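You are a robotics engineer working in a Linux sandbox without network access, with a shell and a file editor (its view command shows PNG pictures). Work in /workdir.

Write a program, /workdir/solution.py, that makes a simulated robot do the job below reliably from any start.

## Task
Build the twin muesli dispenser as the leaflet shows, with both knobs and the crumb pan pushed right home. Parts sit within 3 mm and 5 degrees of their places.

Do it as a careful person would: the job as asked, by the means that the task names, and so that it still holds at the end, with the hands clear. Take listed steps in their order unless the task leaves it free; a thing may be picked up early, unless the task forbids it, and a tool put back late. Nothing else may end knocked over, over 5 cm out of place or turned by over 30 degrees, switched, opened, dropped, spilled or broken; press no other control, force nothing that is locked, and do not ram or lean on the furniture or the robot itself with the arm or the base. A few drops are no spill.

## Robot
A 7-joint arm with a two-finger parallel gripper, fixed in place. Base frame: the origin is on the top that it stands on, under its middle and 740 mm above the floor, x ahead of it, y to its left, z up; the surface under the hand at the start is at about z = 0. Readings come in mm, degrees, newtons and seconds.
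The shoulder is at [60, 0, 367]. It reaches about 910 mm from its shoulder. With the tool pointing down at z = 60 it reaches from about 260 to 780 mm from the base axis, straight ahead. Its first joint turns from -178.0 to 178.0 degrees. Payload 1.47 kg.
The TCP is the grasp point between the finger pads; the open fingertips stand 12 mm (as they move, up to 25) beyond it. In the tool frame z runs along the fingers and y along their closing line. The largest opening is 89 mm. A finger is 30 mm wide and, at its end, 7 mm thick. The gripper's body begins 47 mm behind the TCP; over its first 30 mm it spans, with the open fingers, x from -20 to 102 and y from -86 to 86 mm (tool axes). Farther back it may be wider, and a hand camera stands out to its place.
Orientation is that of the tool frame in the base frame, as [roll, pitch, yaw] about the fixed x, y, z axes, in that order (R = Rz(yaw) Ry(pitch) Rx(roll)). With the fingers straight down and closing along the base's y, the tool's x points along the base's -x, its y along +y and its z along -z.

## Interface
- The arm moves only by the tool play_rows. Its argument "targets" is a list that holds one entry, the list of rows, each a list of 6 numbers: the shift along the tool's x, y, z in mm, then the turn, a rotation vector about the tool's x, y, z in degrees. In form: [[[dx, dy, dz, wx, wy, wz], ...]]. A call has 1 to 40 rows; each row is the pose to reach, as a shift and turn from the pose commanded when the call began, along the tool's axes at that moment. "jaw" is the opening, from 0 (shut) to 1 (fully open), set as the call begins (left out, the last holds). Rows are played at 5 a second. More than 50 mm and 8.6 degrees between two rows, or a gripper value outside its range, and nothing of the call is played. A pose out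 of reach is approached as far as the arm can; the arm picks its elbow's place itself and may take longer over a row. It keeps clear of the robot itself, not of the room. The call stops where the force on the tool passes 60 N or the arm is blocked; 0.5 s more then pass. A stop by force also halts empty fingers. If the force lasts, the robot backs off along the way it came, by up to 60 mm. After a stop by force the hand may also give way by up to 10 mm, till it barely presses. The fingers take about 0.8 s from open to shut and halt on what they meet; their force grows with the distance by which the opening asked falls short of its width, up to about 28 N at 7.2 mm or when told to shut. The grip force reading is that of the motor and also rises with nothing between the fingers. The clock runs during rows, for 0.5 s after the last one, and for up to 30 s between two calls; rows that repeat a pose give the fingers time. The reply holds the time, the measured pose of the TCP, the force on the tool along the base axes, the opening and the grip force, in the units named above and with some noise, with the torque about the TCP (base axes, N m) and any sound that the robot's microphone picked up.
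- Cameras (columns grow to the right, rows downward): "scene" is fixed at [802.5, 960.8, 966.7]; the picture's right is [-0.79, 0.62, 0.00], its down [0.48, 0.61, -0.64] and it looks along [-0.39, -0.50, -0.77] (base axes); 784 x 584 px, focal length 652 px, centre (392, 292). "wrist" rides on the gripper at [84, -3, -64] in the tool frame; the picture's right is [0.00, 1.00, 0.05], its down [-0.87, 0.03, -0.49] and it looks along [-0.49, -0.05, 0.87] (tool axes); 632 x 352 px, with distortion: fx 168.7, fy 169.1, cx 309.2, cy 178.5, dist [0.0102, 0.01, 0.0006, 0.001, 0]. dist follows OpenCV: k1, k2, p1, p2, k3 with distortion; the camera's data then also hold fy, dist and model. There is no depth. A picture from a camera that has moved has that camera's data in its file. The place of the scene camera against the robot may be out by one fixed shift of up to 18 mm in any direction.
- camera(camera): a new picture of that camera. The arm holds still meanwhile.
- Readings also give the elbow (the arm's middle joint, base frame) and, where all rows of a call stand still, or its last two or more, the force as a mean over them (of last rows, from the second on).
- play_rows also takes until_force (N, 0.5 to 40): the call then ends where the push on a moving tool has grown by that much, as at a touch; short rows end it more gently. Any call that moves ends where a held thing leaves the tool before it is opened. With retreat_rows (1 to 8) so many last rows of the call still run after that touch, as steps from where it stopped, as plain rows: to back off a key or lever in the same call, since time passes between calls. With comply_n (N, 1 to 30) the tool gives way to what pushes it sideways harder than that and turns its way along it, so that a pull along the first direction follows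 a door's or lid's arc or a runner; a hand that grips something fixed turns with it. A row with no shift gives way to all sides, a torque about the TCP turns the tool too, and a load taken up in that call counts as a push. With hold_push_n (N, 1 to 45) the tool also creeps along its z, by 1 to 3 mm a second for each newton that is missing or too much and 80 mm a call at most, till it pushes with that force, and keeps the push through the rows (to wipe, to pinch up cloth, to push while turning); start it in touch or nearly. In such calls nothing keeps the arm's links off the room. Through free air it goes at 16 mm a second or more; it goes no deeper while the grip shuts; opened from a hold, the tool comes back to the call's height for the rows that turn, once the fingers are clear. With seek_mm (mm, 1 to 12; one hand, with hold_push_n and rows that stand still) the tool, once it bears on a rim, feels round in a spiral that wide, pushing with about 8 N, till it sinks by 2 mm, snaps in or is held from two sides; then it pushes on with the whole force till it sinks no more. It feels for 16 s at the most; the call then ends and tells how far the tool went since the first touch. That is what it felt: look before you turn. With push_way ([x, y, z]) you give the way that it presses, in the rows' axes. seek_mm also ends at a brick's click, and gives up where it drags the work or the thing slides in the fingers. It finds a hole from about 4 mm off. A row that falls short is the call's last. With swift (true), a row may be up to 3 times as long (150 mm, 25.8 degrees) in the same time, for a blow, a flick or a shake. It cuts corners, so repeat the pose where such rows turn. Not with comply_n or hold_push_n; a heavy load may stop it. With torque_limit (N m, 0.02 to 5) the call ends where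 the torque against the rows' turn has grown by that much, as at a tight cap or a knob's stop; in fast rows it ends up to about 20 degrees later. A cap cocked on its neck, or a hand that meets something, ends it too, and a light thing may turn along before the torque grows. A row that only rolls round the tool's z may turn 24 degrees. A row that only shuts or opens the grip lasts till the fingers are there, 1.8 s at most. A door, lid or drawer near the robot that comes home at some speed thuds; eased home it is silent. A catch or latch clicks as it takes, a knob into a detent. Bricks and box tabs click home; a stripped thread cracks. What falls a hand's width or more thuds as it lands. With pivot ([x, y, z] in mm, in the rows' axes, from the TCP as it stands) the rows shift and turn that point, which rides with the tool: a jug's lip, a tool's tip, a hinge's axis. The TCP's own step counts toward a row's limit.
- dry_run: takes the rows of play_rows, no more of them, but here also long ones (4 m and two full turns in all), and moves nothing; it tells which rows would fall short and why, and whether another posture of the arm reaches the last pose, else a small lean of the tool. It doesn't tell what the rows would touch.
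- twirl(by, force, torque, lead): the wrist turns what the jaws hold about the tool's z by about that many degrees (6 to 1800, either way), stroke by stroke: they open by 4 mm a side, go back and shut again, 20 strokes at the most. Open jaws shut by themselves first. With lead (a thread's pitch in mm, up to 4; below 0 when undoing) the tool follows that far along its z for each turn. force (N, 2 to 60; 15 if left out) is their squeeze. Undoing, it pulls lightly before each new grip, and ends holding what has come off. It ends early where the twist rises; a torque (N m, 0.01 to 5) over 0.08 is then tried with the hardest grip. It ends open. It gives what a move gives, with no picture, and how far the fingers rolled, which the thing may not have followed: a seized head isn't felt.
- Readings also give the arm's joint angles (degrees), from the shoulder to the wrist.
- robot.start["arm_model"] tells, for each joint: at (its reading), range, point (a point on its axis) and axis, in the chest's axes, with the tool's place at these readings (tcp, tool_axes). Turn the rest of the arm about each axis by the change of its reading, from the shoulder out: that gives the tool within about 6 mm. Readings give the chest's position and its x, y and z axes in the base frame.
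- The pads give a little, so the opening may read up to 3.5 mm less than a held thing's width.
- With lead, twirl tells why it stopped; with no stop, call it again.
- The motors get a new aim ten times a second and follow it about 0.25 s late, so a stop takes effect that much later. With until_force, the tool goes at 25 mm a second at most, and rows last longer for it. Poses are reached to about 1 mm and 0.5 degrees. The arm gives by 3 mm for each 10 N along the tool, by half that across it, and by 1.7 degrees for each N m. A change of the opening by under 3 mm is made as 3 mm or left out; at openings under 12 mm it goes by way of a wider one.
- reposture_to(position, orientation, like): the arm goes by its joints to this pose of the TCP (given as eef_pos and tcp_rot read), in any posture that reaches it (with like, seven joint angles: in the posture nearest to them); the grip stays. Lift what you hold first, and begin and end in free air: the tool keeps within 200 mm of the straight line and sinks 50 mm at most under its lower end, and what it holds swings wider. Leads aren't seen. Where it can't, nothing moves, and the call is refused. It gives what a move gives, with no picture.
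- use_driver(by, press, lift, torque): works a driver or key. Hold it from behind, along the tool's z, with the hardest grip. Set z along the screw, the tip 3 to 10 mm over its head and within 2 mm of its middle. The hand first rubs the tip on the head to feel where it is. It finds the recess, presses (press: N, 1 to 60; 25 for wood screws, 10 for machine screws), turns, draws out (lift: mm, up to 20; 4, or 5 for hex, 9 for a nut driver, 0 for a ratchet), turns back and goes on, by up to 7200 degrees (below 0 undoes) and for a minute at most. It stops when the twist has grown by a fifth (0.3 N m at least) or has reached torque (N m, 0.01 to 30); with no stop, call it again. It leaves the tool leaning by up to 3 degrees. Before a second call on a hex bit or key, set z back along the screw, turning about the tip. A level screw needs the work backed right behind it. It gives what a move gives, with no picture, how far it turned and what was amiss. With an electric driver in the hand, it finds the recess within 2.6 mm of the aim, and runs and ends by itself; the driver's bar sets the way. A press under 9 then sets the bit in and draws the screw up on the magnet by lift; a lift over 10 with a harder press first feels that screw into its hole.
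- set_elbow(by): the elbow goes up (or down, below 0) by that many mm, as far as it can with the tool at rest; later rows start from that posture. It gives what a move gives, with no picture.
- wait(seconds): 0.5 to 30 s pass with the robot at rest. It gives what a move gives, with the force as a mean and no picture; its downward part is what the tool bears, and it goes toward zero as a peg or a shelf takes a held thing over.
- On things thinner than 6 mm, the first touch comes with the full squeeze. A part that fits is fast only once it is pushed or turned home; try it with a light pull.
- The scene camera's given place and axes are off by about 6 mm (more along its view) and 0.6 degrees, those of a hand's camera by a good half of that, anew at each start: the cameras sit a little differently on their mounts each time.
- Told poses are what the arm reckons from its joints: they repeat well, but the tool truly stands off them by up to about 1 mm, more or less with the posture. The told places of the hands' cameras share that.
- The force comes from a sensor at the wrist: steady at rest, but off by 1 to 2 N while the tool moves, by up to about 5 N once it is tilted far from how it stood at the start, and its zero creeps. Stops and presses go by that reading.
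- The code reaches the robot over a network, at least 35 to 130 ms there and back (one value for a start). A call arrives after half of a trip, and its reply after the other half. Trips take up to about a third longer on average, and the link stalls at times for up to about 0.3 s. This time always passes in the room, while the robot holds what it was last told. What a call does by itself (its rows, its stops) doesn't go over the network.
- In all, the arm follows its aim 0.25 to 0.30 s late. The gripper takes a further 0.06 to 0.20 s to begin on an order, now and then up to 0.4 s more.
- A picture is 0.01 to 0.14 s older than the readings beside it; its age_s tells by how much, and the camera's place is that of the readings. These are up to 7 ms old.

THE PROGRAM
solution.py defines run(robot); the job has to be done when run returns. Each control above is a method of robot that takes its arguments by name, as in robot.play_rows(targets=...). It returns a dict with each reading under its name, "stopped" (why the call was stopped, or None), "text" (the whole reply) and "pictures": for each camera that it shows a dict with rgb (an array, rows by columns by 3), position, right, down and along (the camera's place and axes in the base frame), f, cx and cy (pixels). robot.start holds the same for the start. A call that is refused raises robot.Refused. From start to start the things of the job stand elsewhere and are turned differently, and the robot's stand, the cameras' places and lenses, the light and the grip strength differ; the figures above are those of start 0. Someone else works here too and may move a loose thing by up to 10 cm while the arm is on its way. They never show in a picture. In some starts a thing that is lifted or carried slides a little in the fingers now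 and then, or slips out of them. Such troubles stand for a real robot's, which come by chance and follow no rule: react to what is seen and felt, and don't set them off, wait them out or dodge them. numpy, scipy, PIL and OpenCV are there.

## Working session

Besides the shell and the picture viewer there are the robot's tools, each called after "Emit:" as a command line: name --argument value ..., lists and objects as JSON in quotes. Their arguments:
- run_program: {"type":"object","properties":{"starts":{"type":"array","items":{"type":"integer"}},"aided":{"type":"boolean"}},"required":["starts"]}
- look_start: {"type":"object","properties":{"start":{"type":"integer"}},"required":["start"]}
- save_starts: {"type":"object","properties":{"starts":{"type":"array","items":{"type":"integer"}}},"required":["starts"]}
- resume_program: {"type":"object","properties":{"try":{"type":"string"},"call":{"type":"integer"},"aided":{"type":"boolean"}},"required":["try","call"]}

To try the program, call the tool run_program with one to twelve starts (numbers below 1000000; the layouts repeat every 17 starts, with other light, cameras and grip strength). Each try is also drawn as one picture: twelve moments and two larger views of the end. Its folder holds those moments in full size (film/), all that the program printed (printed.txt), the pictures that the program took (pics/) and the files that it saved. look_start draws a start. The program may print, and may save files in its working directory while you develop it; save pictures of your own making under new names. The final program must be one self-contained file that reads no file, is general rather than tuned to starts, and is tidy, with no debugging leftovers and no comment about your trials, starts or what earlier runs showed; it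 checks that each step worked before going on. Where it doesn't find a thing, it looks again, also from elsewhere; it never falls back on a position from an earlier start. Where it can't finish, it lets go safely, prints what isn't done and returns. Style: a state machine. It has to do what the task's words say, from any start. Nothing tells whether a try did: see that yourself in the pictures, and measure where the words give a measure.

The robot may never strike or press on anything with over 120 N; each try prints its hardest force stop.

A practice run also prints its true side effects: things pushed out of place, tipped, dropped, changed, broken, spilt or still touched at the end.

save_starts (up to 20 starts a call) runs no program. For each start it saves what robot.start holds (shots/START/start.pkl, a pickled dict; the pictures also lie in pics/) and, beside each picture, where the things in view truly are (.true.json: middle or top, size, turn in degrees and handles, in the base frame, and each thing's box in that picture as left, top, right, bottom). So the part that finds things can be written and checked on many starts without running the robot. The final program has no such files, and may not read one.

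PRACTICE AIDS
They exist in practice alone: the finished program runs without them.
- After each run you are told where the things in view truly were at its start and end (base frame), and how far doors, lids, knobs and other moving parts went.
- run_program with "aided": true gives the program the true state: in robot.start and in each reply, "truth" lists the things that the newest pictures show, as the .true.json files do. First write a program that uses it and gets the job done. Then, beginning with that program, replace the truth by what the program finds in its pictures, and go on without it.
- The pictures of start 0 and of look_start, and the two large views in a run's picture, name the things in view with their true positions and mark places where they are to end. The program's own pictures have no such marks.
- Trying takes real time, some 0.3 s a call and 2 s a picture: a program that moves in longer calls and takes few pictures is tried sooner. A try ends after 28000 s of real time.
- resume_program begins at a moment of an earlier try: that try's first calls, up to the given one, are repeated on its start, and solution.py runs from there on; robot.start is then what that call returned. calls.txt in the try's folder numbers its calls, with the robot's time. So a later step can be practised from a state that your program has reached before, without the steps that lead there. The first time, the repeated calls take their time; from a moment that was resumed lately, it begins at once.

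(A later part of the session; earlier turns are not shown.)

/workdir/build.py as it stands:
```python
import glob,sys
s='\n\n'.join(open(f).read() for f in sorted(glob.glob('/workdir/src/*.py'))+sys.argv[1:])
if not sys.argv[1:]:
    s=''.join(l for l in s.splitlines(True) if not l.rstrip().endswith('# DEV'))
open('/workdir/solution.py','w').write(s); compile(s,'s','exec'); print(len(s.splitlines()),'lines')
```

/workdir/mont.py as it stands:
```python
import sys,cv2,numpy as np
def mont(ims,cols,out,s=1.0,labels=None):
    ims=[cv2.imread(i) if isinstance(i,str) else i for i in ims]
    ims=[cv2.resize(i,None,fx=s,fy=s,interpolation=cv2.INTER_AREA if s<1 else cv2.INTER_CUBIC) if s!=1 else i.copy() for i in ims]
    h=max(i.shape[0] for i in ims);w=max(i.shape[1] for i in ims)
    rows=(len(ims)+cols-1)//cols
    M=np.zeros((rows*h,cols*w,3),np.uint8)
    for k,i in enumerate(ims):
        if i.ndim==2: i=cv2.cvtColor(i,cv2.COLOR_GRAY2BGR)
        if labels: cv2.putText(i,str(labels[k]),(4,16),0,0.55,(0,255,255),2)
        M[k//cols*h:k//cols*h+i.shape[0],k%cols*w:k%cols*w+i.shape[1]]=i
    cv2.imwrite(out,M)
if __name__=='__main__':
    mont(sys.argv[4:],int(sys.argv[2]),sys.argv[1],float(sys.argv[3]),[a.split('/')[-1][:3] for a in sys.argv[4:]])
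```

View /workdir/runs/049_start132/film.png

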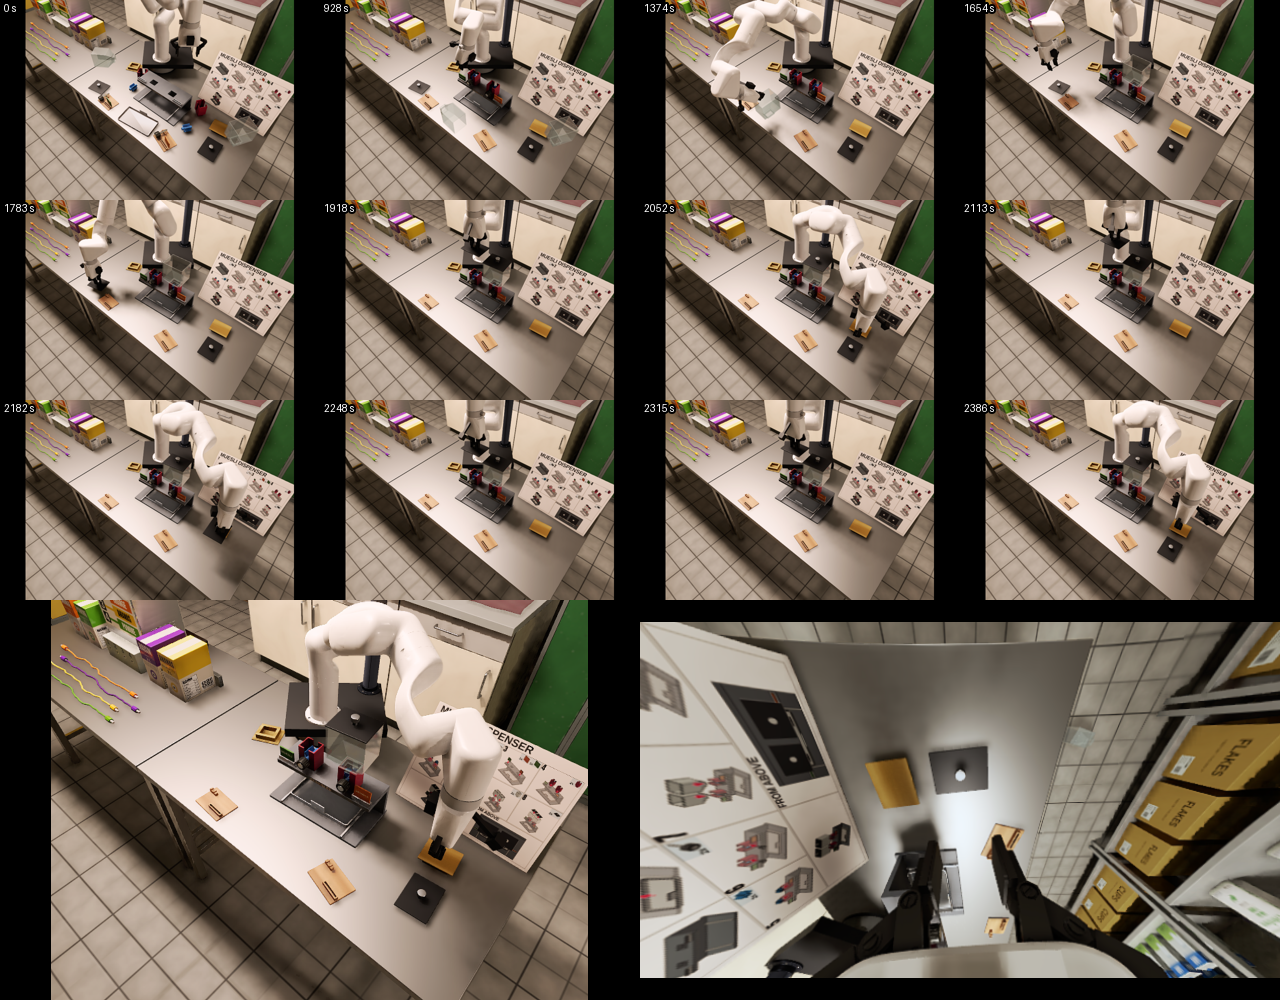

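```bash
cd /workdir; cat x_log.py; cat rp.py; cat lg.sh; cat x_resume.py; ls runs/049_start132/pics | grep scene.png | tr '\n' ' '
```

```text
# ---- DEV logging
import pickle,re,time
np.set_printoptions(precision=1,suppress=True,linewidth=200)
_print=print; _log=open('log.txt','w',buffering=1)
def print(*a):
    _print(*a,file=_log)
    if str(a[0])[:1] not in '# ' and 'dropped' not in a[0]: _print(*a)
LOG=dict(shots=[]); J=[None,'']
NAMES={'crumb pan':'pan','paddle wheel':'wheel','portion knob':'knob','hopper lid':'lid','dispenser stand':'stand','parts rest':'rest','hopper holder':'holder'}
def six(T): return np.r_[T[:3,3],turn_vector(T)]
class Spy:
    def __init__(s,r): s.r=r; s.start=r.start; s.Refused=r.Refused; s.n=0
    def __getattr__(s,k):
        def f(**a):
            j=J[0]
            try: o=getattr(s.r,k)(**a); s.n+=1
            except s.Refused as e: print("    refused",k,e,j.arm.joints.round(),np.round(a.get("like",0))); raise
            if k=='camera':
                w=j.world; arm=j.arm
                LOG['shots'].append(dict(n=s.n,cam=a['camera'],state=J[1],pose=arm.pose,joints=arm.joints,gap=arm.gap,truth=o.get('truth'),hold=j.hold,step=j.step and j.step.label,
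                    part=w.things.index(j.part) if j.part in w.things else None,things=[(t.name,t.pose,t.size) for t in w.things],mounts=dict(arm.mounts),seated={k:w.things.index(t) for k,t in w.seated.items()}))
            else:
                extra={x:o[x] for x in o if x not in ('stopped','text','clock','eef_pos','tcp_rot','force','wrist_torque','finger_gap','grip_force','joint angles','elbow','truth','pictures','chest position','chest axes') and 'mean' not in x and 'joints allow' not in x and 'stopped in' not in x and 'played' not in x and 'so far' not in x}
                if o['stopped'] or extra: print(f'    #{s.n} {k}',(o['stopped'] or '')[:70],extra or '','F',o.get('force'),o['joint angles'] if 'block' in (o['stopped'] or '') else '')
            return o
        return f
NOTE=[]
def true_thing(t,size):
    n=NAMES.get(t['name'],t['name'])
    if n not in SHAPES: return None
    R=turn(z=t['yaw'])
    if n=='leaflet': size=t['size'][0]/443
    if n=='hopper' and t['tilt']>45:
        h=t['foot_top_z'][1]-t['foot_top_z'][0]; R=R@(turn(x=-90) if h<98*size else turn(y=90))
    if n=='holder' and t['tilt']>100: R=R@DOWN
    return Thing(n,shift(*t['centre'])@R@shift(*-SHAPES[n].body.middle*size),size)
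def judge(w):
    T=[t for x in LOG['shots'][-40 if J[1]=='search' else -2:] for t in x['truth'] or [] if 'centre' in t]; o=[]
    for t in w.things:
        d=min([length(t.middle-x['centre']) for x in T if NAMES.get(x['name'],x['name'])==t.name]+[999])
        if d>4 and t.name not in('leaflet','holder') or t.score<.5 and t.shape.grips and J[1]=='search': o.append(f"{t.name}:{d:.0f}mm|{t.score*100:.0f}")
    return ' '.join(o)+f' missing {w.missing()}'
def f1(v): return ','.join(f'{round(float(x),1)+0:g}' if abs(x)<9.9 else f'{x:.0f}' for x in v)
def spy_state(name):
    f=getattr(Job,name)
    def g(s):
        J[:]=s,name; t=time.process_time(); a=s.arm; x=''; r=None
        try: r=f(s); return r
        finally:
            if name=='choose' and s.plan and r==State.APPROACH: x=f"== {s.step.label if s.step else 'park '+s.part.name} cost {s.plan.cost:.0f} w{s.plan.grip.width:.0f} lean {lean(s.plan.pick.contact):.0f},{lean(s.plan.put.contact):.0f}"
            if name=='search' or name=='approach' and not r: x=judge(s.world)
            if name in('grasp','slide'): x=f"gap {a.gap}"+(f' F{a.force}' if name=='slide' else '')
            if name=='insert' and s.hold is not None: x=f"off {f1(((a.pose@inverse(s.hold))-s.goal)[:3,3]@s.world.stand.pose[:3,:3])}"
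            print(f"#{a.robot.n} {name}>{r and r.name[:4]} {x} "+' '.join(NOTE)+(f" cpu{time.process_time()-t:.0f}" if time.process_time()-t>6 else '')); NOTE.clear()
            if name in('check','recover','survey','search'): LOG['start']=a.robot.start; pickle.dump(LOG,open('log.pkl','wb'))
    setattr(Job,name,g)
def spy_fit(name):
    f=getattr(World,name)
    def g(s,*a,**k):
        t=s.stand if 'stand' in name else a[0]; p=s.seat(a[1]) if 'seat' in name else t.pose; m=t.at(p).middle; r=f(s,*a,**k)
        R=J[0].arm.pose[:3,:3] if 'held' in name else s.stand.pose[:3,:3]
        if 'held' in name: t=t.at(s.seen)
        q=min((t.pose@w for w in t.shape.twins),key=lambda q:apart(p,q)[1])
        d=np.r_[(t.middle-m)@R,turn_vector(q@inverse(p))@R]
        NOTE.append(f"{name[7:] or t.name[:4]}[{f1(d[[0,2,4]] if 'held' in name else d if 'seat' in name else d[[0,1,5]])}|{float(r)*100:.0f}]"); return r
    setattr(World,name,g)
for _s in ('follow','follow_held','follow_stand','follow_seated'): spy_fit(_s)
_creep=Job.creep
def creep(s,end,way,free,*x,**kw):
    a=s.arm; take=a.take; tr=[]; R=s.world.stand.pose[:3,:3]
    def t(*k): take(*k); tr.append(np.r_[(a.pose[:3,3]-end)@R,(a.force-free)@R])
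    a.take=t; r='?'
    try: r=_creep(s,end,way,free,*x,**kw); return r
    finally:
        del a.take; LOG.setdefault('creeps',[]).append((a.robot.n,s.step and s.step.label,np.array(tr)))
        if tr: NOTE.append(f"creep({f1([r]) if isinstance(r,float) else r} Fmax {f1(abs(np.array(tr))[:,3:].max(0))})")
Job.creep=creep
for _s in State:
    if hasattr(Job,_s.name.lower()): spy_state(_s.name.lower())
def final(j):
    import resource
    T=j.arm.robot.r.camera(camera='scene').get('truth') or []; w=j.world; o=[]
    T=T+[t for x in LOG['shots'][-6:] for t in x['truth'] or []]
    st=[t for t in T if 'stand' in t['name']]
    if st:
        S=shift(*st[0]['centre']-w.stand.middle)@w.stand.pose
        for s in [s for s in STEPS if s.label in w.seated]:
            m=Thing(s.part,w.stand.at(S).frame(s.seat),w.stand.size).middle
            c=[t for t in T if NAMES.get(t['name'],t['name'])==s.part]
            if not c: o.append(s.label+' unseen'); continue
            t=min(c,key=lambda t:length(m-t['centre'])); d=(t['centre']-m)@S[:3,:3]; a=(t['yaw']-st[0]['yaw']+90)%180-90; tl=(t['tilt']+45)%90-45
            if length(d)>2.4 or abs(a)>2 or abs(tl)>2: o.append(f"{s.label}[{f1(d)};{a:.0f},{tl:.0f}]")
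    print('END',*o,'mem',resource.getrusage(resource.RUSAGE_SELF).ru_maxrss//1000)
_sway=World.sway
def sway(s,t,*a):
    r=_sway(s,t,*a); NOTE.append(f"sway {r:.1f}/{[x['tilt'] for x in LOG['shots'][-1]['truth'] or [] if x['name']==t.name]}"); return r
World.sway=sway
_centre=Job.centre
def centre(s,f):
    _centre(s,f); NOTE.append(f"centre({f1(np.array(s.walls)-np.mean(s.walls[:2]))})")
Job.centre=centre
_seek=Arm.seek
def seek(s,way):
    p=s.pose; _seek(s,way); NOTE.append(f"SEEK({f1((s.pose-p)[:3,3])})")
Arm.seek=seek
def run(robot):
    try: Job(Spy(robot)).run()
    finally:
        try: final(J[0])
        except Exception as e: print('judge failed',repr(e))
        LOG['start']=robot.start; pickle.dump(LOG,open('log.pkl','wb'))
from tr import *
class Replay:
    def __init__(s,run):
        s.run=run=glob.glob(f'runs/*{run}')[0] if not run.startswith('runs') else run
        s.L=pickle.load(open(f'{run}/log.pkl','rb')); s.r=Fake(); s.r.start=s.L['start']; s.arm=Arm(s.r); s.shots={x['n']:x for x in s.L['shots']}
    def view(s,n):
        x=s.shots[n]; a=s.arm; a.pose,a.joints,a.gap=x['pose'],x['joints'],x['gap']
        s.r.pic=loadpic(sorted(glob.glob(f"{s.run}/pics/*.png"),key=lambda f:int(os.path.basename(f).split('_')[0]))[2+list(s.shots).index(n)]); return a.look(x['cam'])
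    def world(s,n):
        x=s.shots[n]; s.arm.mounts.update(x['mounts']); w=World(s.arm.mounts); w.things=[Thing(*t) for t in x['things']]; w.stand=w.things[0] if w.things else None
        for k,i in x.get('seated',{}).items(): w.seated[k]=w.things[i]
        return w,(w.things[x['part']] if x['part'] is not None else None)
    def truth(s,n,size): return [x for x in (true_thing(t,size) for t in s.shots[n]['truth'] or []) if x]
    def list(s): print(' '.join(f"{n}:{x['state'][:4]}"+('*' if x['cam']=='scene' else '') for n,x in s.shots.items()))
    def show(s,ns,out='v/a.png',cols=2,k=1,over=True):
        ims=[]
        for n in ns:
            w,p=s.world(n); v=s.view(n); ims.append(draw(v,w.things if over else [],w.things,k))
        mont(ims,cols,out,labels=ns)
if __name__=='__main__':
    R=Replay(sys.argv[1])
    if len(sys.argv)>2: R.show([abs(int(a)) for a in sys.argv[2:]],over=int(sys.argv[2])>0)
    else: R.list()
# lg.sh RUN from to
awk -v a=$2 -v b=$3 '/^ *#[0-9]/{n=$1; sub("#","",n); n+=0} n>=a && n<=b' runs/*$1/log.txt | sed -E 's/ Fmax [^)]*//g; s/stopped in row 3: it sank.*touch.:/seek/' | grep -vE 'release>|withdraw>|grasp>CARR' | cut -c1-${4:-190}
# ---- DEV: rebuild the Job from a log, and go on in a given state
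def rebuild(robot,run,n):
    L=pickle.load(open(f'/workdir/runs/{run}/log.pkl','rb')); x=[s for s in L['shots'] if s['n']<=n][-1]
    now=robot.start; spy=Spy(robot); spy.start=L['start']; spy.n=n; j=Job(spy); J[0]=j; j.arm.take({**now,'stopped':None},pose_of(now))
    j.arm.mounts.update(x['mounts']); w=j.world; w.things=[Thing(*t) for t in x['things']]; w.stand=w.things[0]; w.scene_known=True
    w.seated={k:w.things[i] for k,i in x['seated'].items()}; j.hold=x['hold']; j.part=w.things[x['part']] if x['part'] is not None else None
    j.step=next((s for s in STEPS if s.label==x['step']),None)
    w.footprints=[Thing(*t).world(SHAPES[t[0]].body.corners) for t in next(s for s in L['shots'] if s['state']=='approach')['things']]
    if j.hold is not None:
        g=j.part.shape.grips[0]._replace(width=j.arm.gap+1); goal=min(w.goals(j.step),key=lambda g:apart(g,j.arm.pose@inverse(j.hold))[1])
        put=j.strategy.planner(j.part).visit(j.part.at(goal),j.hold,g.width,w.legs(j.step)); j.plan=Plan(0,j.part,goal,g,j.hold,j.hold,put,put)
    return j
def go(j,state,until):
    while state is not State.DONE and not until(j,state):
        try: state=getattr(j,state.name.lower())()
        except Stuck as e: print(f'{state.name}: {e}'); j.troubles[len(j.world.seated)]+=1; state=State.RECOVER
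000_scene.png 002_scene.png 045_scene.png 055_scene.png 061_scene.png 072_scene.png 078_scene.png 084_scene.png 091_scene.png 1024_scene.png 1027_scene.png 1056_scene.png 1059_scene.png 1082_scene.png 1088_scene.png 108_scene.png 1100_scene.png 1103_scene.png 112_scene.png 1130_scene.png 1133_scene.png 1160_scene.png 1163_scene.png 1190_scene.png 1193_scene.png 1213_scene.png 1219_scene.png 1235_scene.png 1238_scene.png 1265_scene.png 1270_scene.png 1285_scene.png 1288_scene.png 1315_scene.png 1318_scene.png 1344_scene.png 1347_scene.png 1375_scene.png 1378_scene.png 1401_scene.png 1406_scene.png 1421_scene.png 1424_scene.png 1451_scene.png 1454_scene.png 1481_scene.png 1484_scene.png 1510_scene.png 1513_scene.png 1536_scene.png 1541_scene.png 1556_scene.png 1559_scene.png 1586_scene.png 1589_scene.png 158_scene.png 1616_scene.png 1619_scene.png 1647_scene.png 164_scene.png 1650_scene.png 1673_scene.png 167_scene.png 174_scene.png 181_scene.png 184_scene.png 208_scene.png 213_scene.png 227_scene.png 230_scene.png 270_scene.png 275_scene.png 286_scene.png 289_scene.png 331_scene.png 335_scene.png 346_scene.png 349_scene.png 374_scene.png 383_scene.png 405_scene.png 408_scene.png 431_scene.png 436_scene.png 451_scene.png 454_scene.png 483_scene.png 489_scene.png 503_scene.png 506_scene.png 533_scene.png 539_scene.png 553_scene.png 556_scene.png 589_scene.png 595_scene.png 599_scene.png 610_scene.png 613_scene.png 636_scene.png 642_scene.png 646_scene.png 655_scene.png 660_scene.png 672_scene.png 677_scene.png 680_scene.png 685_scene.png 692_scene.png 695_scene.png 718_scene.png 723_scene.png 726_scene.png 733_scene.png 740_scene.png 744_scene.png 747_scene.png 776_scene.png 779_scene.png 832_scene.png 841_scene.png 846_scene.png 852_scene.png 855_scene.png 861_scene.png 869_scene.png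 872_scene.png 894_scene.png 900_scene.png 912_scene.png 915_scene.png 921_scene.png 924_scene.png 943_scene.png 951_scene.png 964_scene.png 967_scene.png 994_scene.png 997_scene.png 
```

```bash
cd /workdir && python3 mont.py v/a.png 4 0.6 runs/049_start132/pics/{000,167,174,181,208,733,740,744,747,779,832,841,846,852,855,861}_scene.png;  python3 mont.py v/b.png 4 0.6 runs/049_start132/pics/{869,894,900,912,915,921,924,943,951,964,967,994}_scene.png
```

```text
(no output)
```

View /workdir/v/a.png

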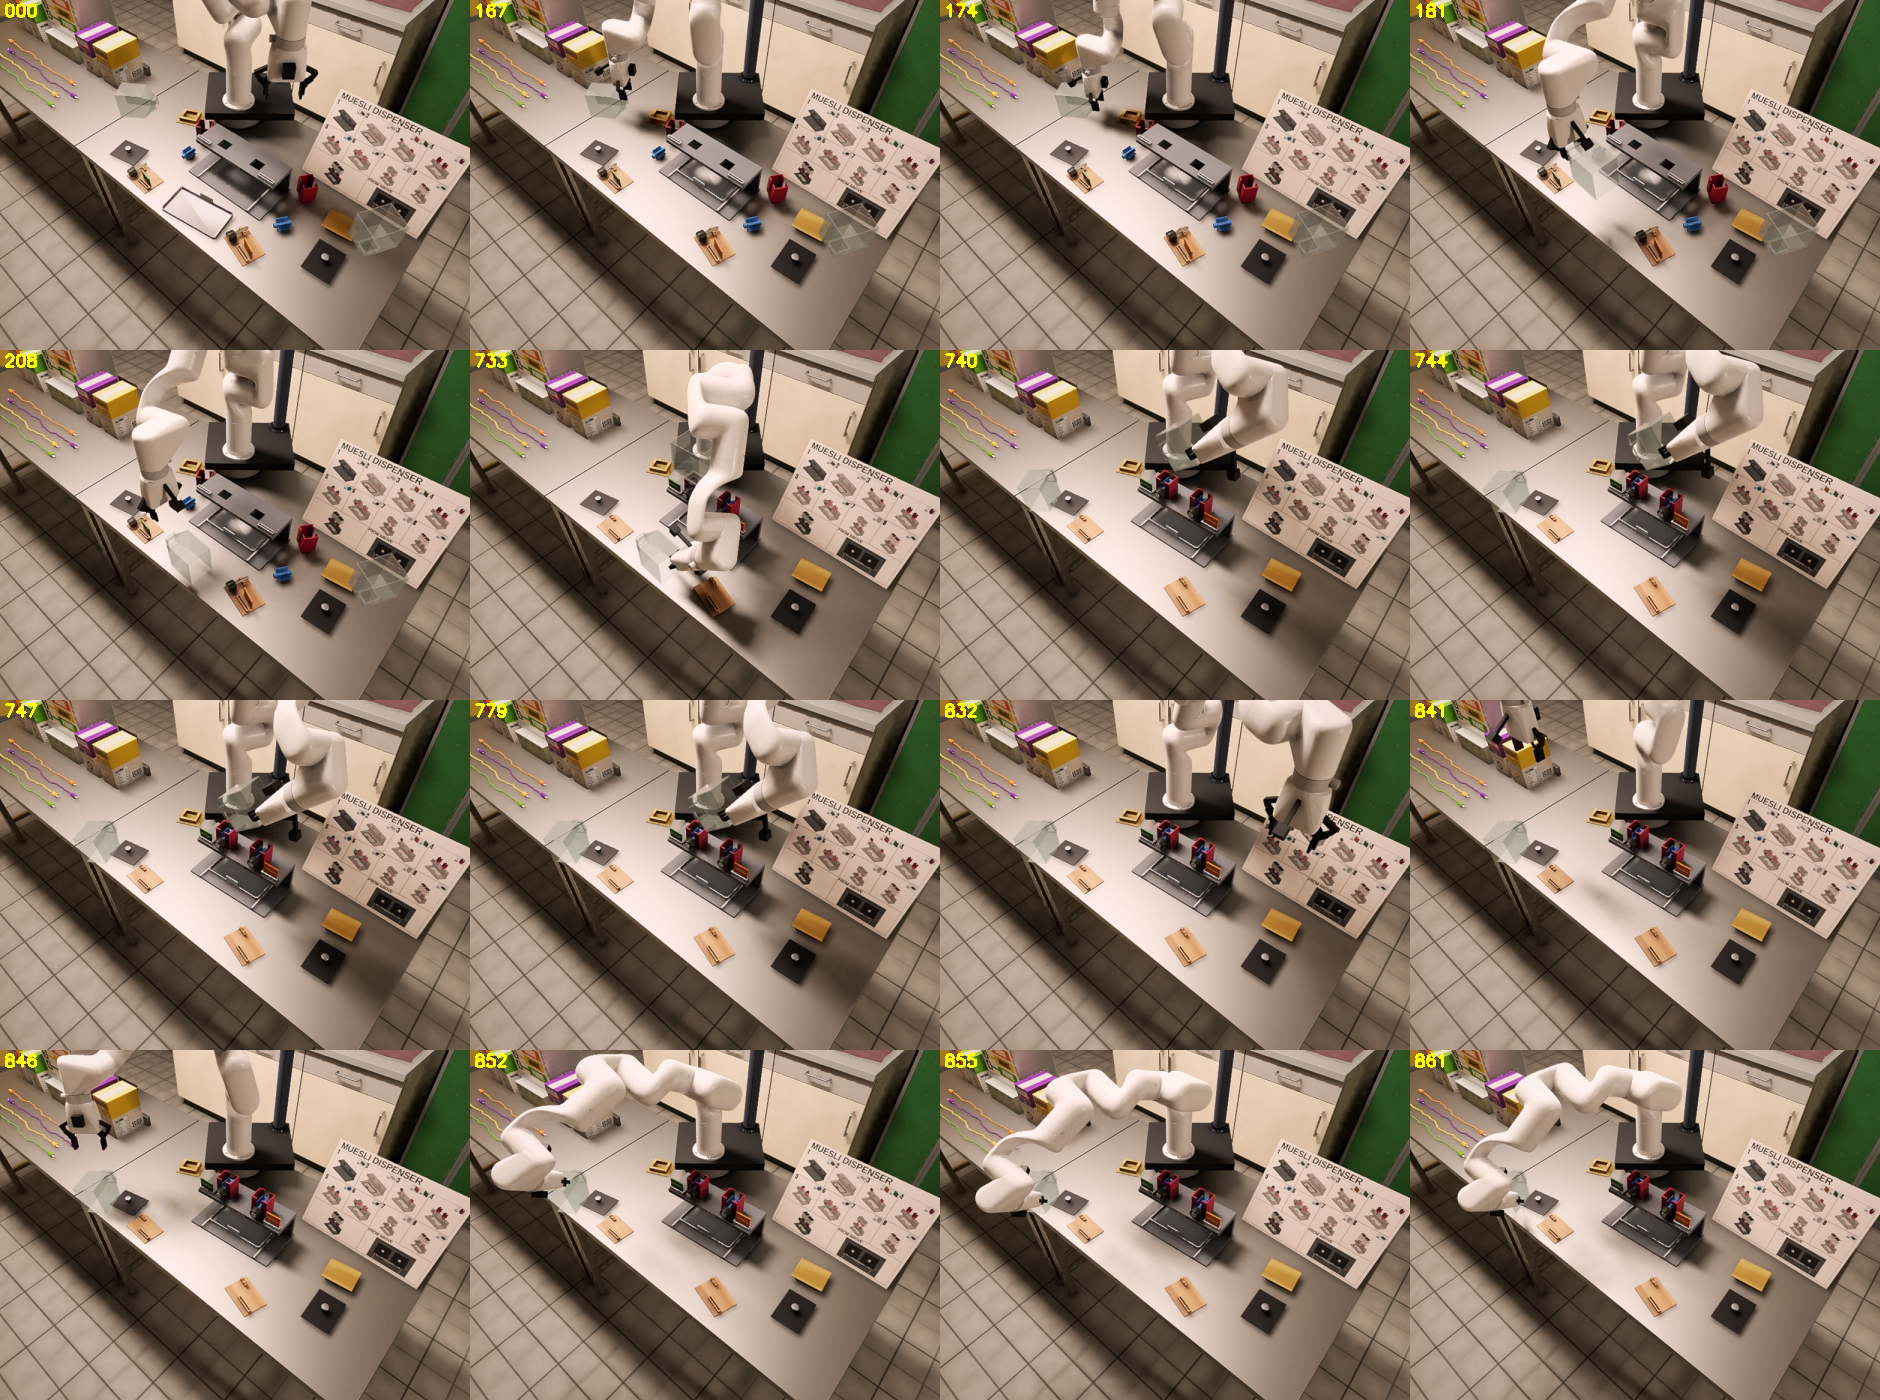

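View /workdir/v/b.png

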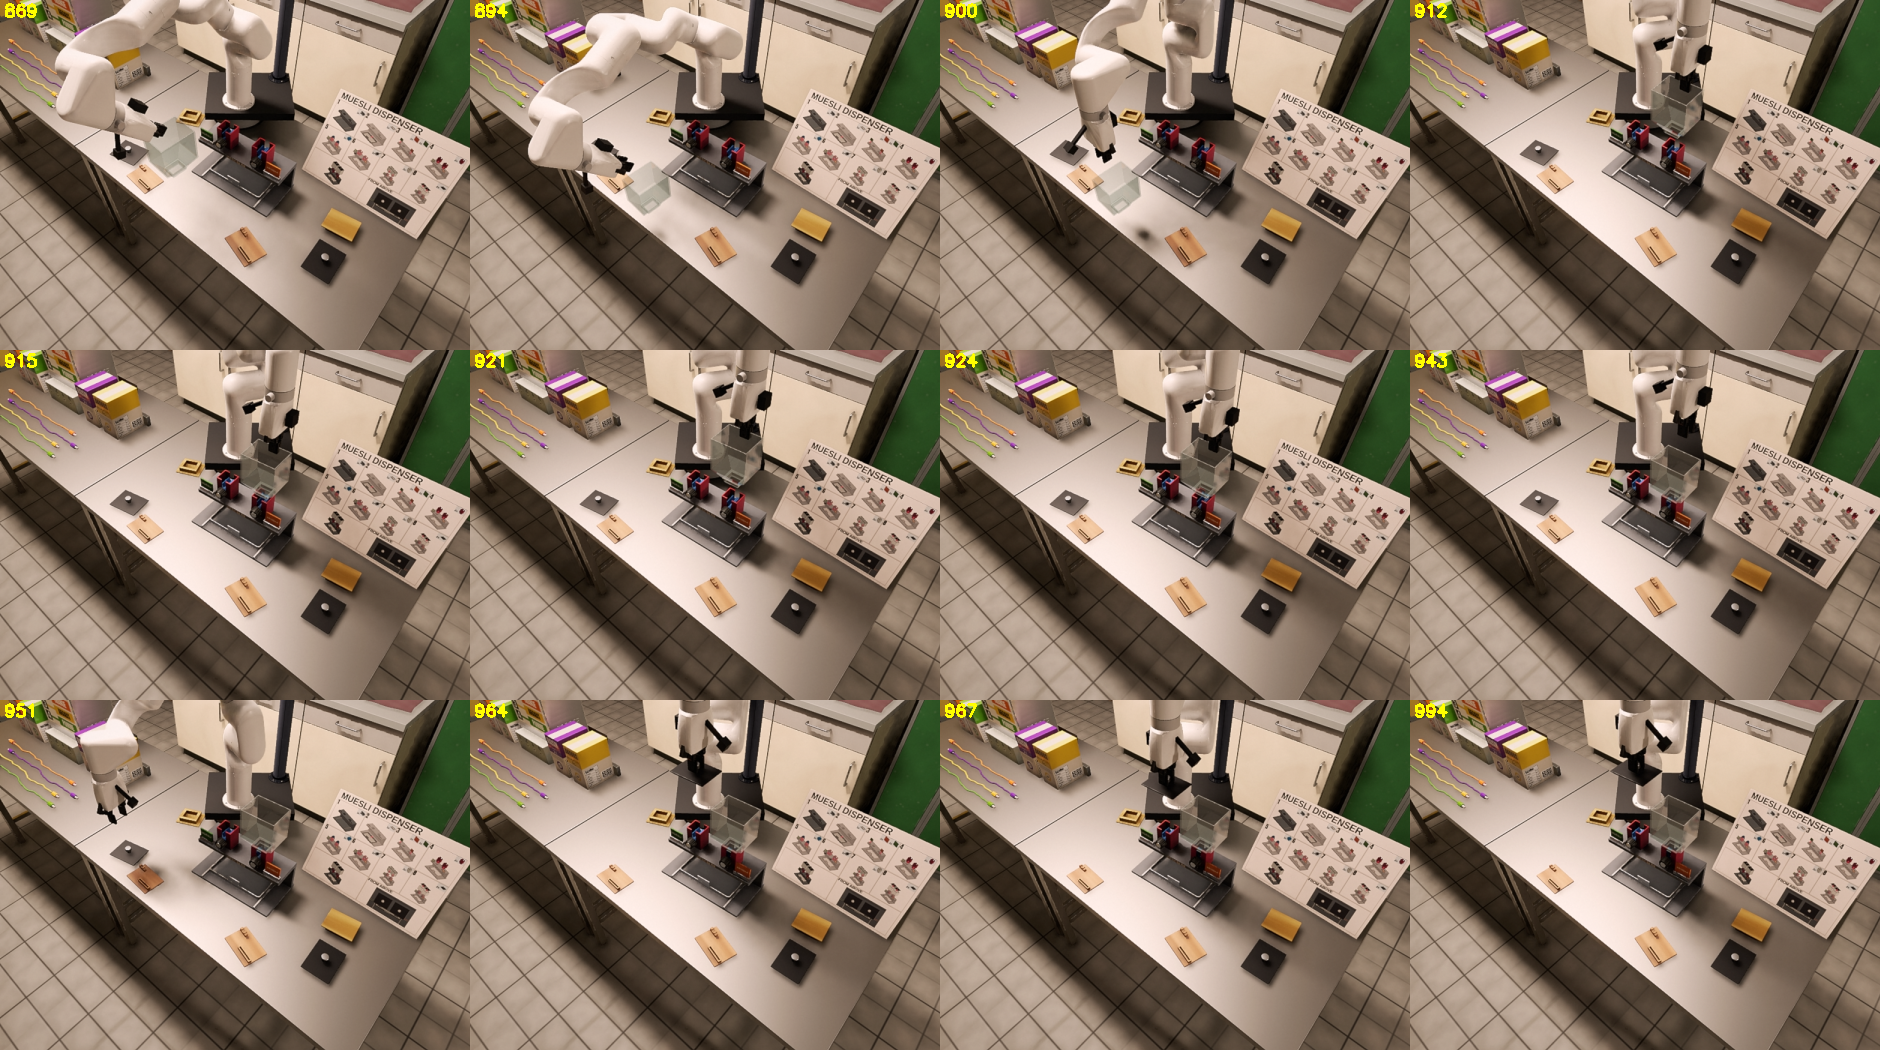

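```bash
cd /workdir && ls runs/049_start132/pics | grep png | awk -F_ '$1>=720 && $1<=835' | tr '\n' ' '; python3 - <<'EOF'
import cv2
from mont import mont
d='runs/049_start132/pics/'
ims=[cv2.imread(d+f'{n}_scene.png')[30:430,100:600] for n in (726,733,740,747)]
mont(ims,2,'v/a.png',1.7,[726,733,740,747])
EOF
sed -n 708,735p runs/049_start132/calls.txt | tr '\n' ';'
```

```text
722_wrist.png 723_scene.png 725_wrist.png 726_scene.png 732_wrist.png 733_scene.png 739_wrist.png 740_scene.png 743_wrist.png 744_scene.png 746_wrist.png 747_scene.png 775_wrist.png 776_scene.png 778_wrist.png 779_scene.png 814_wrist.png 822_wrist.png 824_wrist.png 826_wrist.png 829_wrist.png 831_wrist.png 832_scene.png 834_wrist.png 708 1046.9 s play_rows;709 1048.8 s play_rows;710 1051.2 s play_rows;711 1053.7 s reposture_to;712 1056.2 s reposture_to;713 1056.3 s camera;714 1056.5 s camera;715 1065.2 s play_rows;716 1066.1 s reposture_to;717 1066.2 s camera;718 1066.3 s camera;719 1075.8 s play_rows;720 1075.9 s camera;721 1076.0 s camera;722 1084.2 s play_rows;723 1085.2 s play_rows;724 1086.3 s play_rows;725 1087.3 s play_rows;726 1088.4 s play_rows;727 1089.4 s play_rows;728 1090.5 s play_rows;729 1091.5 s play_rows;730 1092.6 s play_rows;731 1093.6 s play_rows;732 1094.7 s play_rows;733 1095.7 s play_rows;734 1096.8 s play_rows;735 1097.8 s play_rows;
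```

View /workdir/v/a.png

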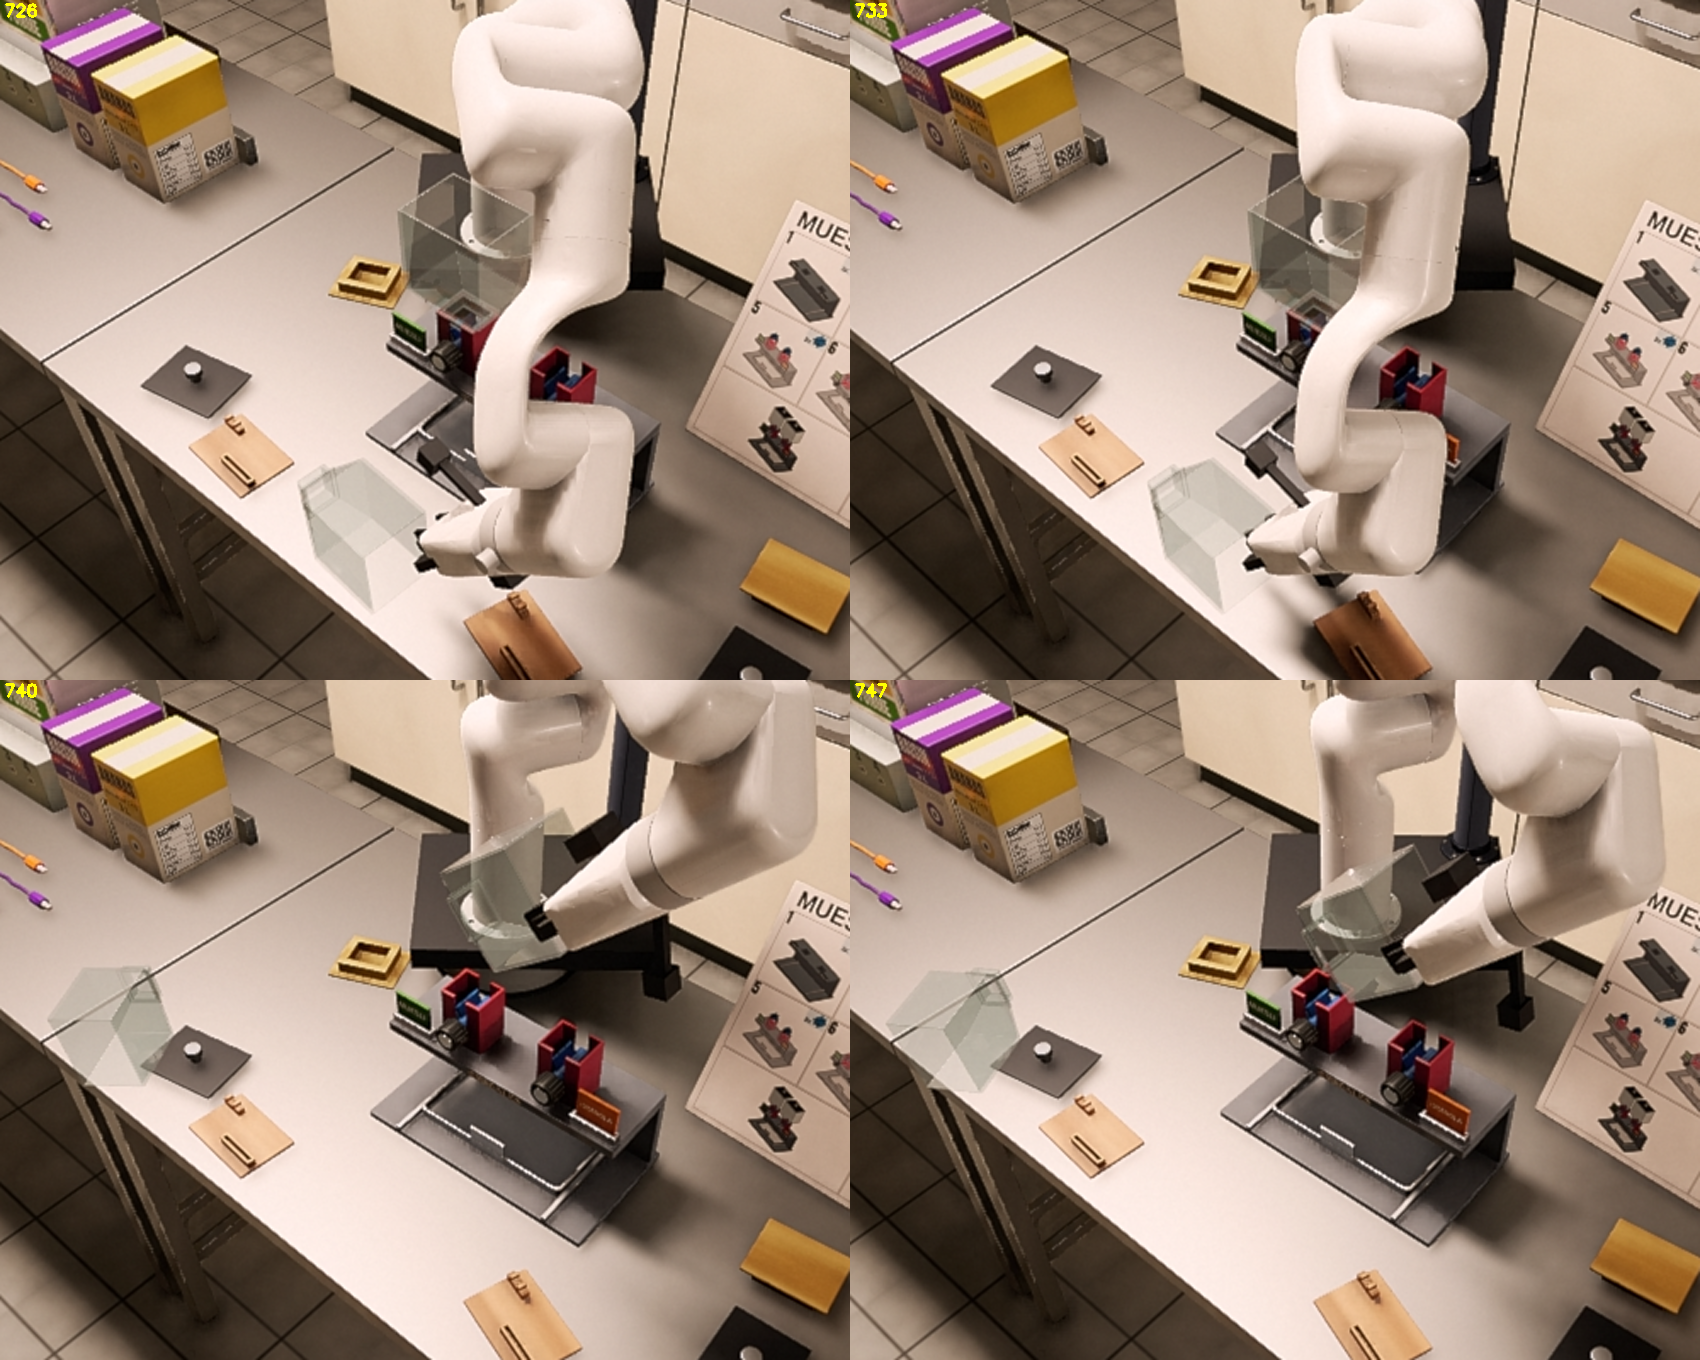

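```bash
cd /workdir && sed -i 's/^def seek(s,way):/def seek(s,*a):/; s/_seek(s,way)/_seek(s,*a)/' x_log.py && python3 build.py x_log.py && cat tr.py base.py | head -80; python3 mont.py v/b.png 3 1 runs/049_start132/pics/{722,725,732,739,746,778}_wrist.png
```

```text
2538 lines
from dev import *
NAMES={'crumb pan':'pan','paddle wheel':'wheel','portion knob':'knob','hopper lid':'lid','dispenser stand':'stand','parts rest':'rest','hopper holder':'holder'}
def true_thing(t,size):
    n=NAMES.get(t['name'],t['name'])
    if n not in SHAPES: return None
    R=turn(z=t['yaw'])
    if n=='leaflet': size=t['size'][0]/443
    if n=='hopper' and t['tilt']>45:
        h=t['foot_top_z'][1]-t['foot_top_z'][0]; R=R@(turn(x=-90) if h<98*size else turn(y=90))
    if n=='holder' and t['tilt']>100: R=R@DOWN
    return Thing(n,shift(*t['centre'])@R@shift(*-SHAPES[n].body.middle*size),size)
def truths(lists):
    T={}
    for l in lists:
        for t in l or []: T[(t['name'],round(t['centre'][0]/30),round(t['centre'][1]/30))]=t
    size=[t for t in T.values() if 'stand' in t['name']][0]['size'][0]/320
    out=[]
    for t in T.values():
        x=true_thing(t,size)
        if x and not any(o.name==x.name and length(o.middle-x.middle)<10 for o in out): out.append(x)
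    return out
class Fake:
    def camera(s,camera): return dict(pictures={camera:s.pic})
def load(run):
    D=pickle.load(open(f'runs/{run}/survey.pkl','rb')); r=Fake(); r.start=D['start']; arm=Arm(r); V=[]
    for s in D['shots']:
        arm.pose,arm.joints,arm.gap,r.pic=s['pose'],s['joints'],s['gap'],s['pic']; V.append(arm.look(s['cam']))
    T=[s['truth'] for s in D['shots']]
    return arm,V,truths(T) if any(T) else None
def err(t,T):
    c=[x for x in T if x.name==t.name]
    if not c: return np.full(3,999.),999
    x=min(c,key=lambda x:length(x.middle-t.middle))
    return t.middle-x.middle,min(apart(t.pose@w,x.pose)[1] for w in t.shape.twins)
def loadw(run):
    arm,V,T=load(run); L,m=pickle.load(open(f'runs/{run}/world.pkl','rb')); arm.mounts.update(m)
    w=World(arm.mounts); w.things=[Thing(*x) for x in L]; w.stand=w.things[0]; return arm,V,T,w
def patch(v,t,size=150,pad=1.25):
    p=v.project(t.middle)[0]; r=max(length(v.project(t.world(t.body.corners))[0]-p).max()*pad,8); k=size/2/r
    return cv2.warpAffine(v.rgb[:,:,::-1],np.array([[k,0,size/2-k*p[0]],[0,k,size/2-k*p[1]]]),(size,size),flags=cv2.INTER_CUBIC)
def topview(things,centre,half=260,size=420,extra=()):
    im=np.full((size,size,3),255,np.uint8); k=size/2/half
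    P=lambda p:np.rint(np.stack([(p[:,1]-centre[1])*k+size/2,(p[:,0]-centre[0])*k+size/2],1)).astype(np.int32)
    col=dict(chute=(0,0,220),wheel=(220,80,0),hopper=(180,180,0),rest=(0,150,200),holder=(0,150,200),hand=(0,160,0))
    for t in [PEDESTAL,*things,*extra]:
        for s in t.body.solids: cv2.polylines(im,[cv2.convexHull(P(t.world(s)))],True,col.get(t.name,(60,60,60)),1,cv2.LINE_AA)
    cv2.circle(im,tuple(map(int,P(np.array([[60.,0]]))[0])),int(50*k),(0,0,0),2); return im
def world_of(i):
    g=sorted(glob.glob(f'runs/*_start{i}/survey.pkl'))
    if g: arm,V,T=load(g[0].split('/')[1])
    else:
        r=Fake(); r.start=pickle.load(open(f'runs/021_start{i+34}/log.pkl','rb'))['start']; arm=Arm(r)
        T=[Thing(*x) for x in pickle.load(open(f'runs/021_start{i+34}/world.pkl','rb'))[0]]
    st=[t for t in T if t.name=='stand'][0]
    for t in T:
        if i%17==8 and t.name=='hopper' and t.pose[2,2]<.5: t.pose=shift(*t.middle)@HALF_TURN@shift(*-t.middle)@t.pose
    if not any(t.name=='leaflet' for t in T): T.append(Thing('leaflet',st.pose@shift(378,289),1))
    return arm,T,st
import numpy as np, cv2, pickle
from scipy.spatial.transform import Rotation as Ro
np.set_printoptions(precision=2,suppress=True,linewidth=200)
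def Rz(a): return Ro.from_euler('z',a,degrees=True).as_matrix()
def Rx(a): return Ro.from_euler('x',a,degrees=True).as_matrix()
def Ry(a): return Ro.from_euler('y',a,degrees=True).as_matrix()
def down(head):
    # tool x points along heading head
    return Rz(head)@np.diag([1.,-1,-1])
class Arm:
    def __init__(s,robot):
        s.r=robot; s.take(robot.start); s.shots=[]
    def take(s,o):
        s.o=o; s.p=np.array(o['eef_pos']); s.R=Ro.from_euler('xyz',o['tcp_rot'],degrees=True).as_matrix(); s.q=np.array(o['joint angles']); return o
    def rows(s,poses):
        return [[*map(float,s.R.T@(p-s.p)),*map(float,Ro.from_matrix(s.R.T@R).as_rotvec(degrees=True))] for p,R in poses]
    def go(s,p=None,R=None,step=40,hold=1,**kw):
        p=s.p if p is None else np.array(p,float); R=s.R if R is None else R
        w=Ro.from_matrix(s.R.T@R).as_rotvec(degrees=True)
        n=int(max(1,np.ceil(np.linalg.norm(p-s.p)/step),np.ceil(np.linalg.norm(w)/8)))
        P=[(s.p+(p-s.p)*k/n,s.R@Ro.from_rotvec(w*k/n,degrees=True).as_matrix()) for k in range(1,n+1)]
        P+=[P[-1]]*hold
```

Emit:
run_program --starts '[132,105]' --aided true

```text
start 132: the program ran to its end; ended at 1371 s after 885 calls; force stops 0; side effects: none; picture: runs/050_start132/film.png
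truly, at the start (base frame, mm): crumb pan middle [526.0, -134.0, 12.0], turned -122.0 degrees; muesli tag middle [402.0, -320.0, 23.0], turned -142.0 degrees; chute middle [189.0, -126.0, 42.0], turned 75.0 degrees; paddle wheel middle [268.0, -186.0, 14.0], turned 46.0 degrees; portion knob middle [350.0, -361.0, 16.0], turned 45.0 degrees; hopper middle [3.0, -416.0, 50.0], turned -160.0 degrees; hopper lid middle [256.0, -415.0, 10.0], turned 61.0 degrees; granola tag middle [673.0, 33.0, 23.0], turned -156.0 degrees; chute middle [463.0, 230.0, 42.0], turned -168.0 degrees; paddle wheel middle [579.0, 144.0, 14.0], turned 15.0 degrees; portion knob middle [612.0, 3.0, 16.0], turned 31.0 degrees; hopper middle [649.0, 405.0, 71.0], turned 109.0 degrees; hopper lid middle [699.0, 260.0, 10.0], turned 143.0 degrees; dispenser stand middle [384.0, 2.0, 64.0], turned 50.0 degrees; leaflet middle [398.0, 466.0, 132.0], turned 49.0 degrees
truly, at the end (base frame, mm): crumb pan middle [374.0, 9.0, 22.0], turned 50.0 degrees; muesli tag middle [312.0, -111.0, 147.0], turned -130.0 degrees; chute middle [325.0, -41.0, 147.0], turned -130.0 degrees; paddle wheel middle [414.0, 68.0, 154.0], turned -129.0 degrees; portion knob middle [427.0, 57.0, 154.0], turned 51.0 degrees; hopper middle [415.0, 68.0, 259.0], turned -129.0 degrees; hopper lid middle [324.0, -40.0, 346.0], turned 51.0 degrees; granola tag middle [483.0, 94.0, 147.0], turned -130.0 degrees; chute middle [415.0, 68.0, 147.0], turned -129.0 degrees; paddle wheel middle [324.0, -40.0, 154.0], turned 50.0 degrees; portion knob middle [337.0, -50.0, 154.0], turned 50.0 degrees; hopper middle [325.0, -40.0, 259.0], turned 51.0 degrees; hopper lid middle [415.0, 69.0, 346.0], turned 51.0 degrees
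GRASP: stopped in row 5: the held thing left the tool; the commanded pose is now the measured one
The dispenser is built.
END right lid[0.7,1.5,2;1,0] mem 806

start 105: the program ran to its end; ended at 1049 s after 792 calls; force stops 0; side effects: none; picture: runs/050_start105/film.png
truly, at the start (base frame, mm): crumb pan middle [421.0, 220.0, 8.0], turned -73.0 degrees; muesli tag middle [401.0, 502.0, 19.0], turned -81.0 degrees; chute middle [201.0, -33.0, 37.0], turned 56.0 degrees; paddle wheel middle [324.0, -42.0, 11.0], turned 99.0 degrees; portion knob middle [528.0, -169.0, 12.0], turned -156.0 degrees; hopper middle [321.0, -186.0, 74.0], turned 132.0 degrees; hopper lid middle [498.0, 23.0, 7.0], turned -52.0 degrees; granola tag middle [470.0, -191.0, 19.0], turned 38.0 degrees; chute middle [71.0, 462.0, 37.0], turned -64.0 degrees; paddle wheel middle [367.0, 370.0, 11.0], turned 98.0 degrees; portion knob middle [409.0, 447.0, 12.0], turned 109.0 degrees; hopper middle [87.0, 658.0, 65.0], turned -44.0 degrees; hopper lid middle [320.0, 661.0, 7.0], turned 156.0 degrees; dispenser stand middle [252.0, 207.0, 59.0], turned 102.0 degrees
truly, at the end (base frame, mm): crumb pan middle [248.0, 205.0, 18.0], turned 102.0 degrees; muesli tag middle [302.0, 87.0, 138.0], turned -79.0 degrees; chute middle [229.0, 272.0, 138.0], turned 102.0 degrees; paddle wheel middle [255.0, 138.0, 145.0], turned 102.0 degrees; portion knob middle [243.0, 275.0, 145.0], turned 102.0 degrees; hopper middle [256.0, 138.0, 246.0], turned 101.0 degrees; hopper lid middle [228.0, 271.0, 330.0], turned -78.0 degrees; granola tag middle [250.0, 337.0, 138.0], turned 102.0 degrees; chute middle [256.0, 138.0, 138.0], turned -78.0 degrees; paddle wheel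 middle [227.0, 271.0, 145.0], turned 102.0 degrees; portion knob middle [271.0, 141.0, 145.0], turned 102.0 degrees; hopper middle [229.0, 272.0, 246.0], turned -79.0 degrees; hopper lid middle [256.0, 139.0, 330.0], turned 101.0 degrees
The dispenser is built.
END mem 648
```

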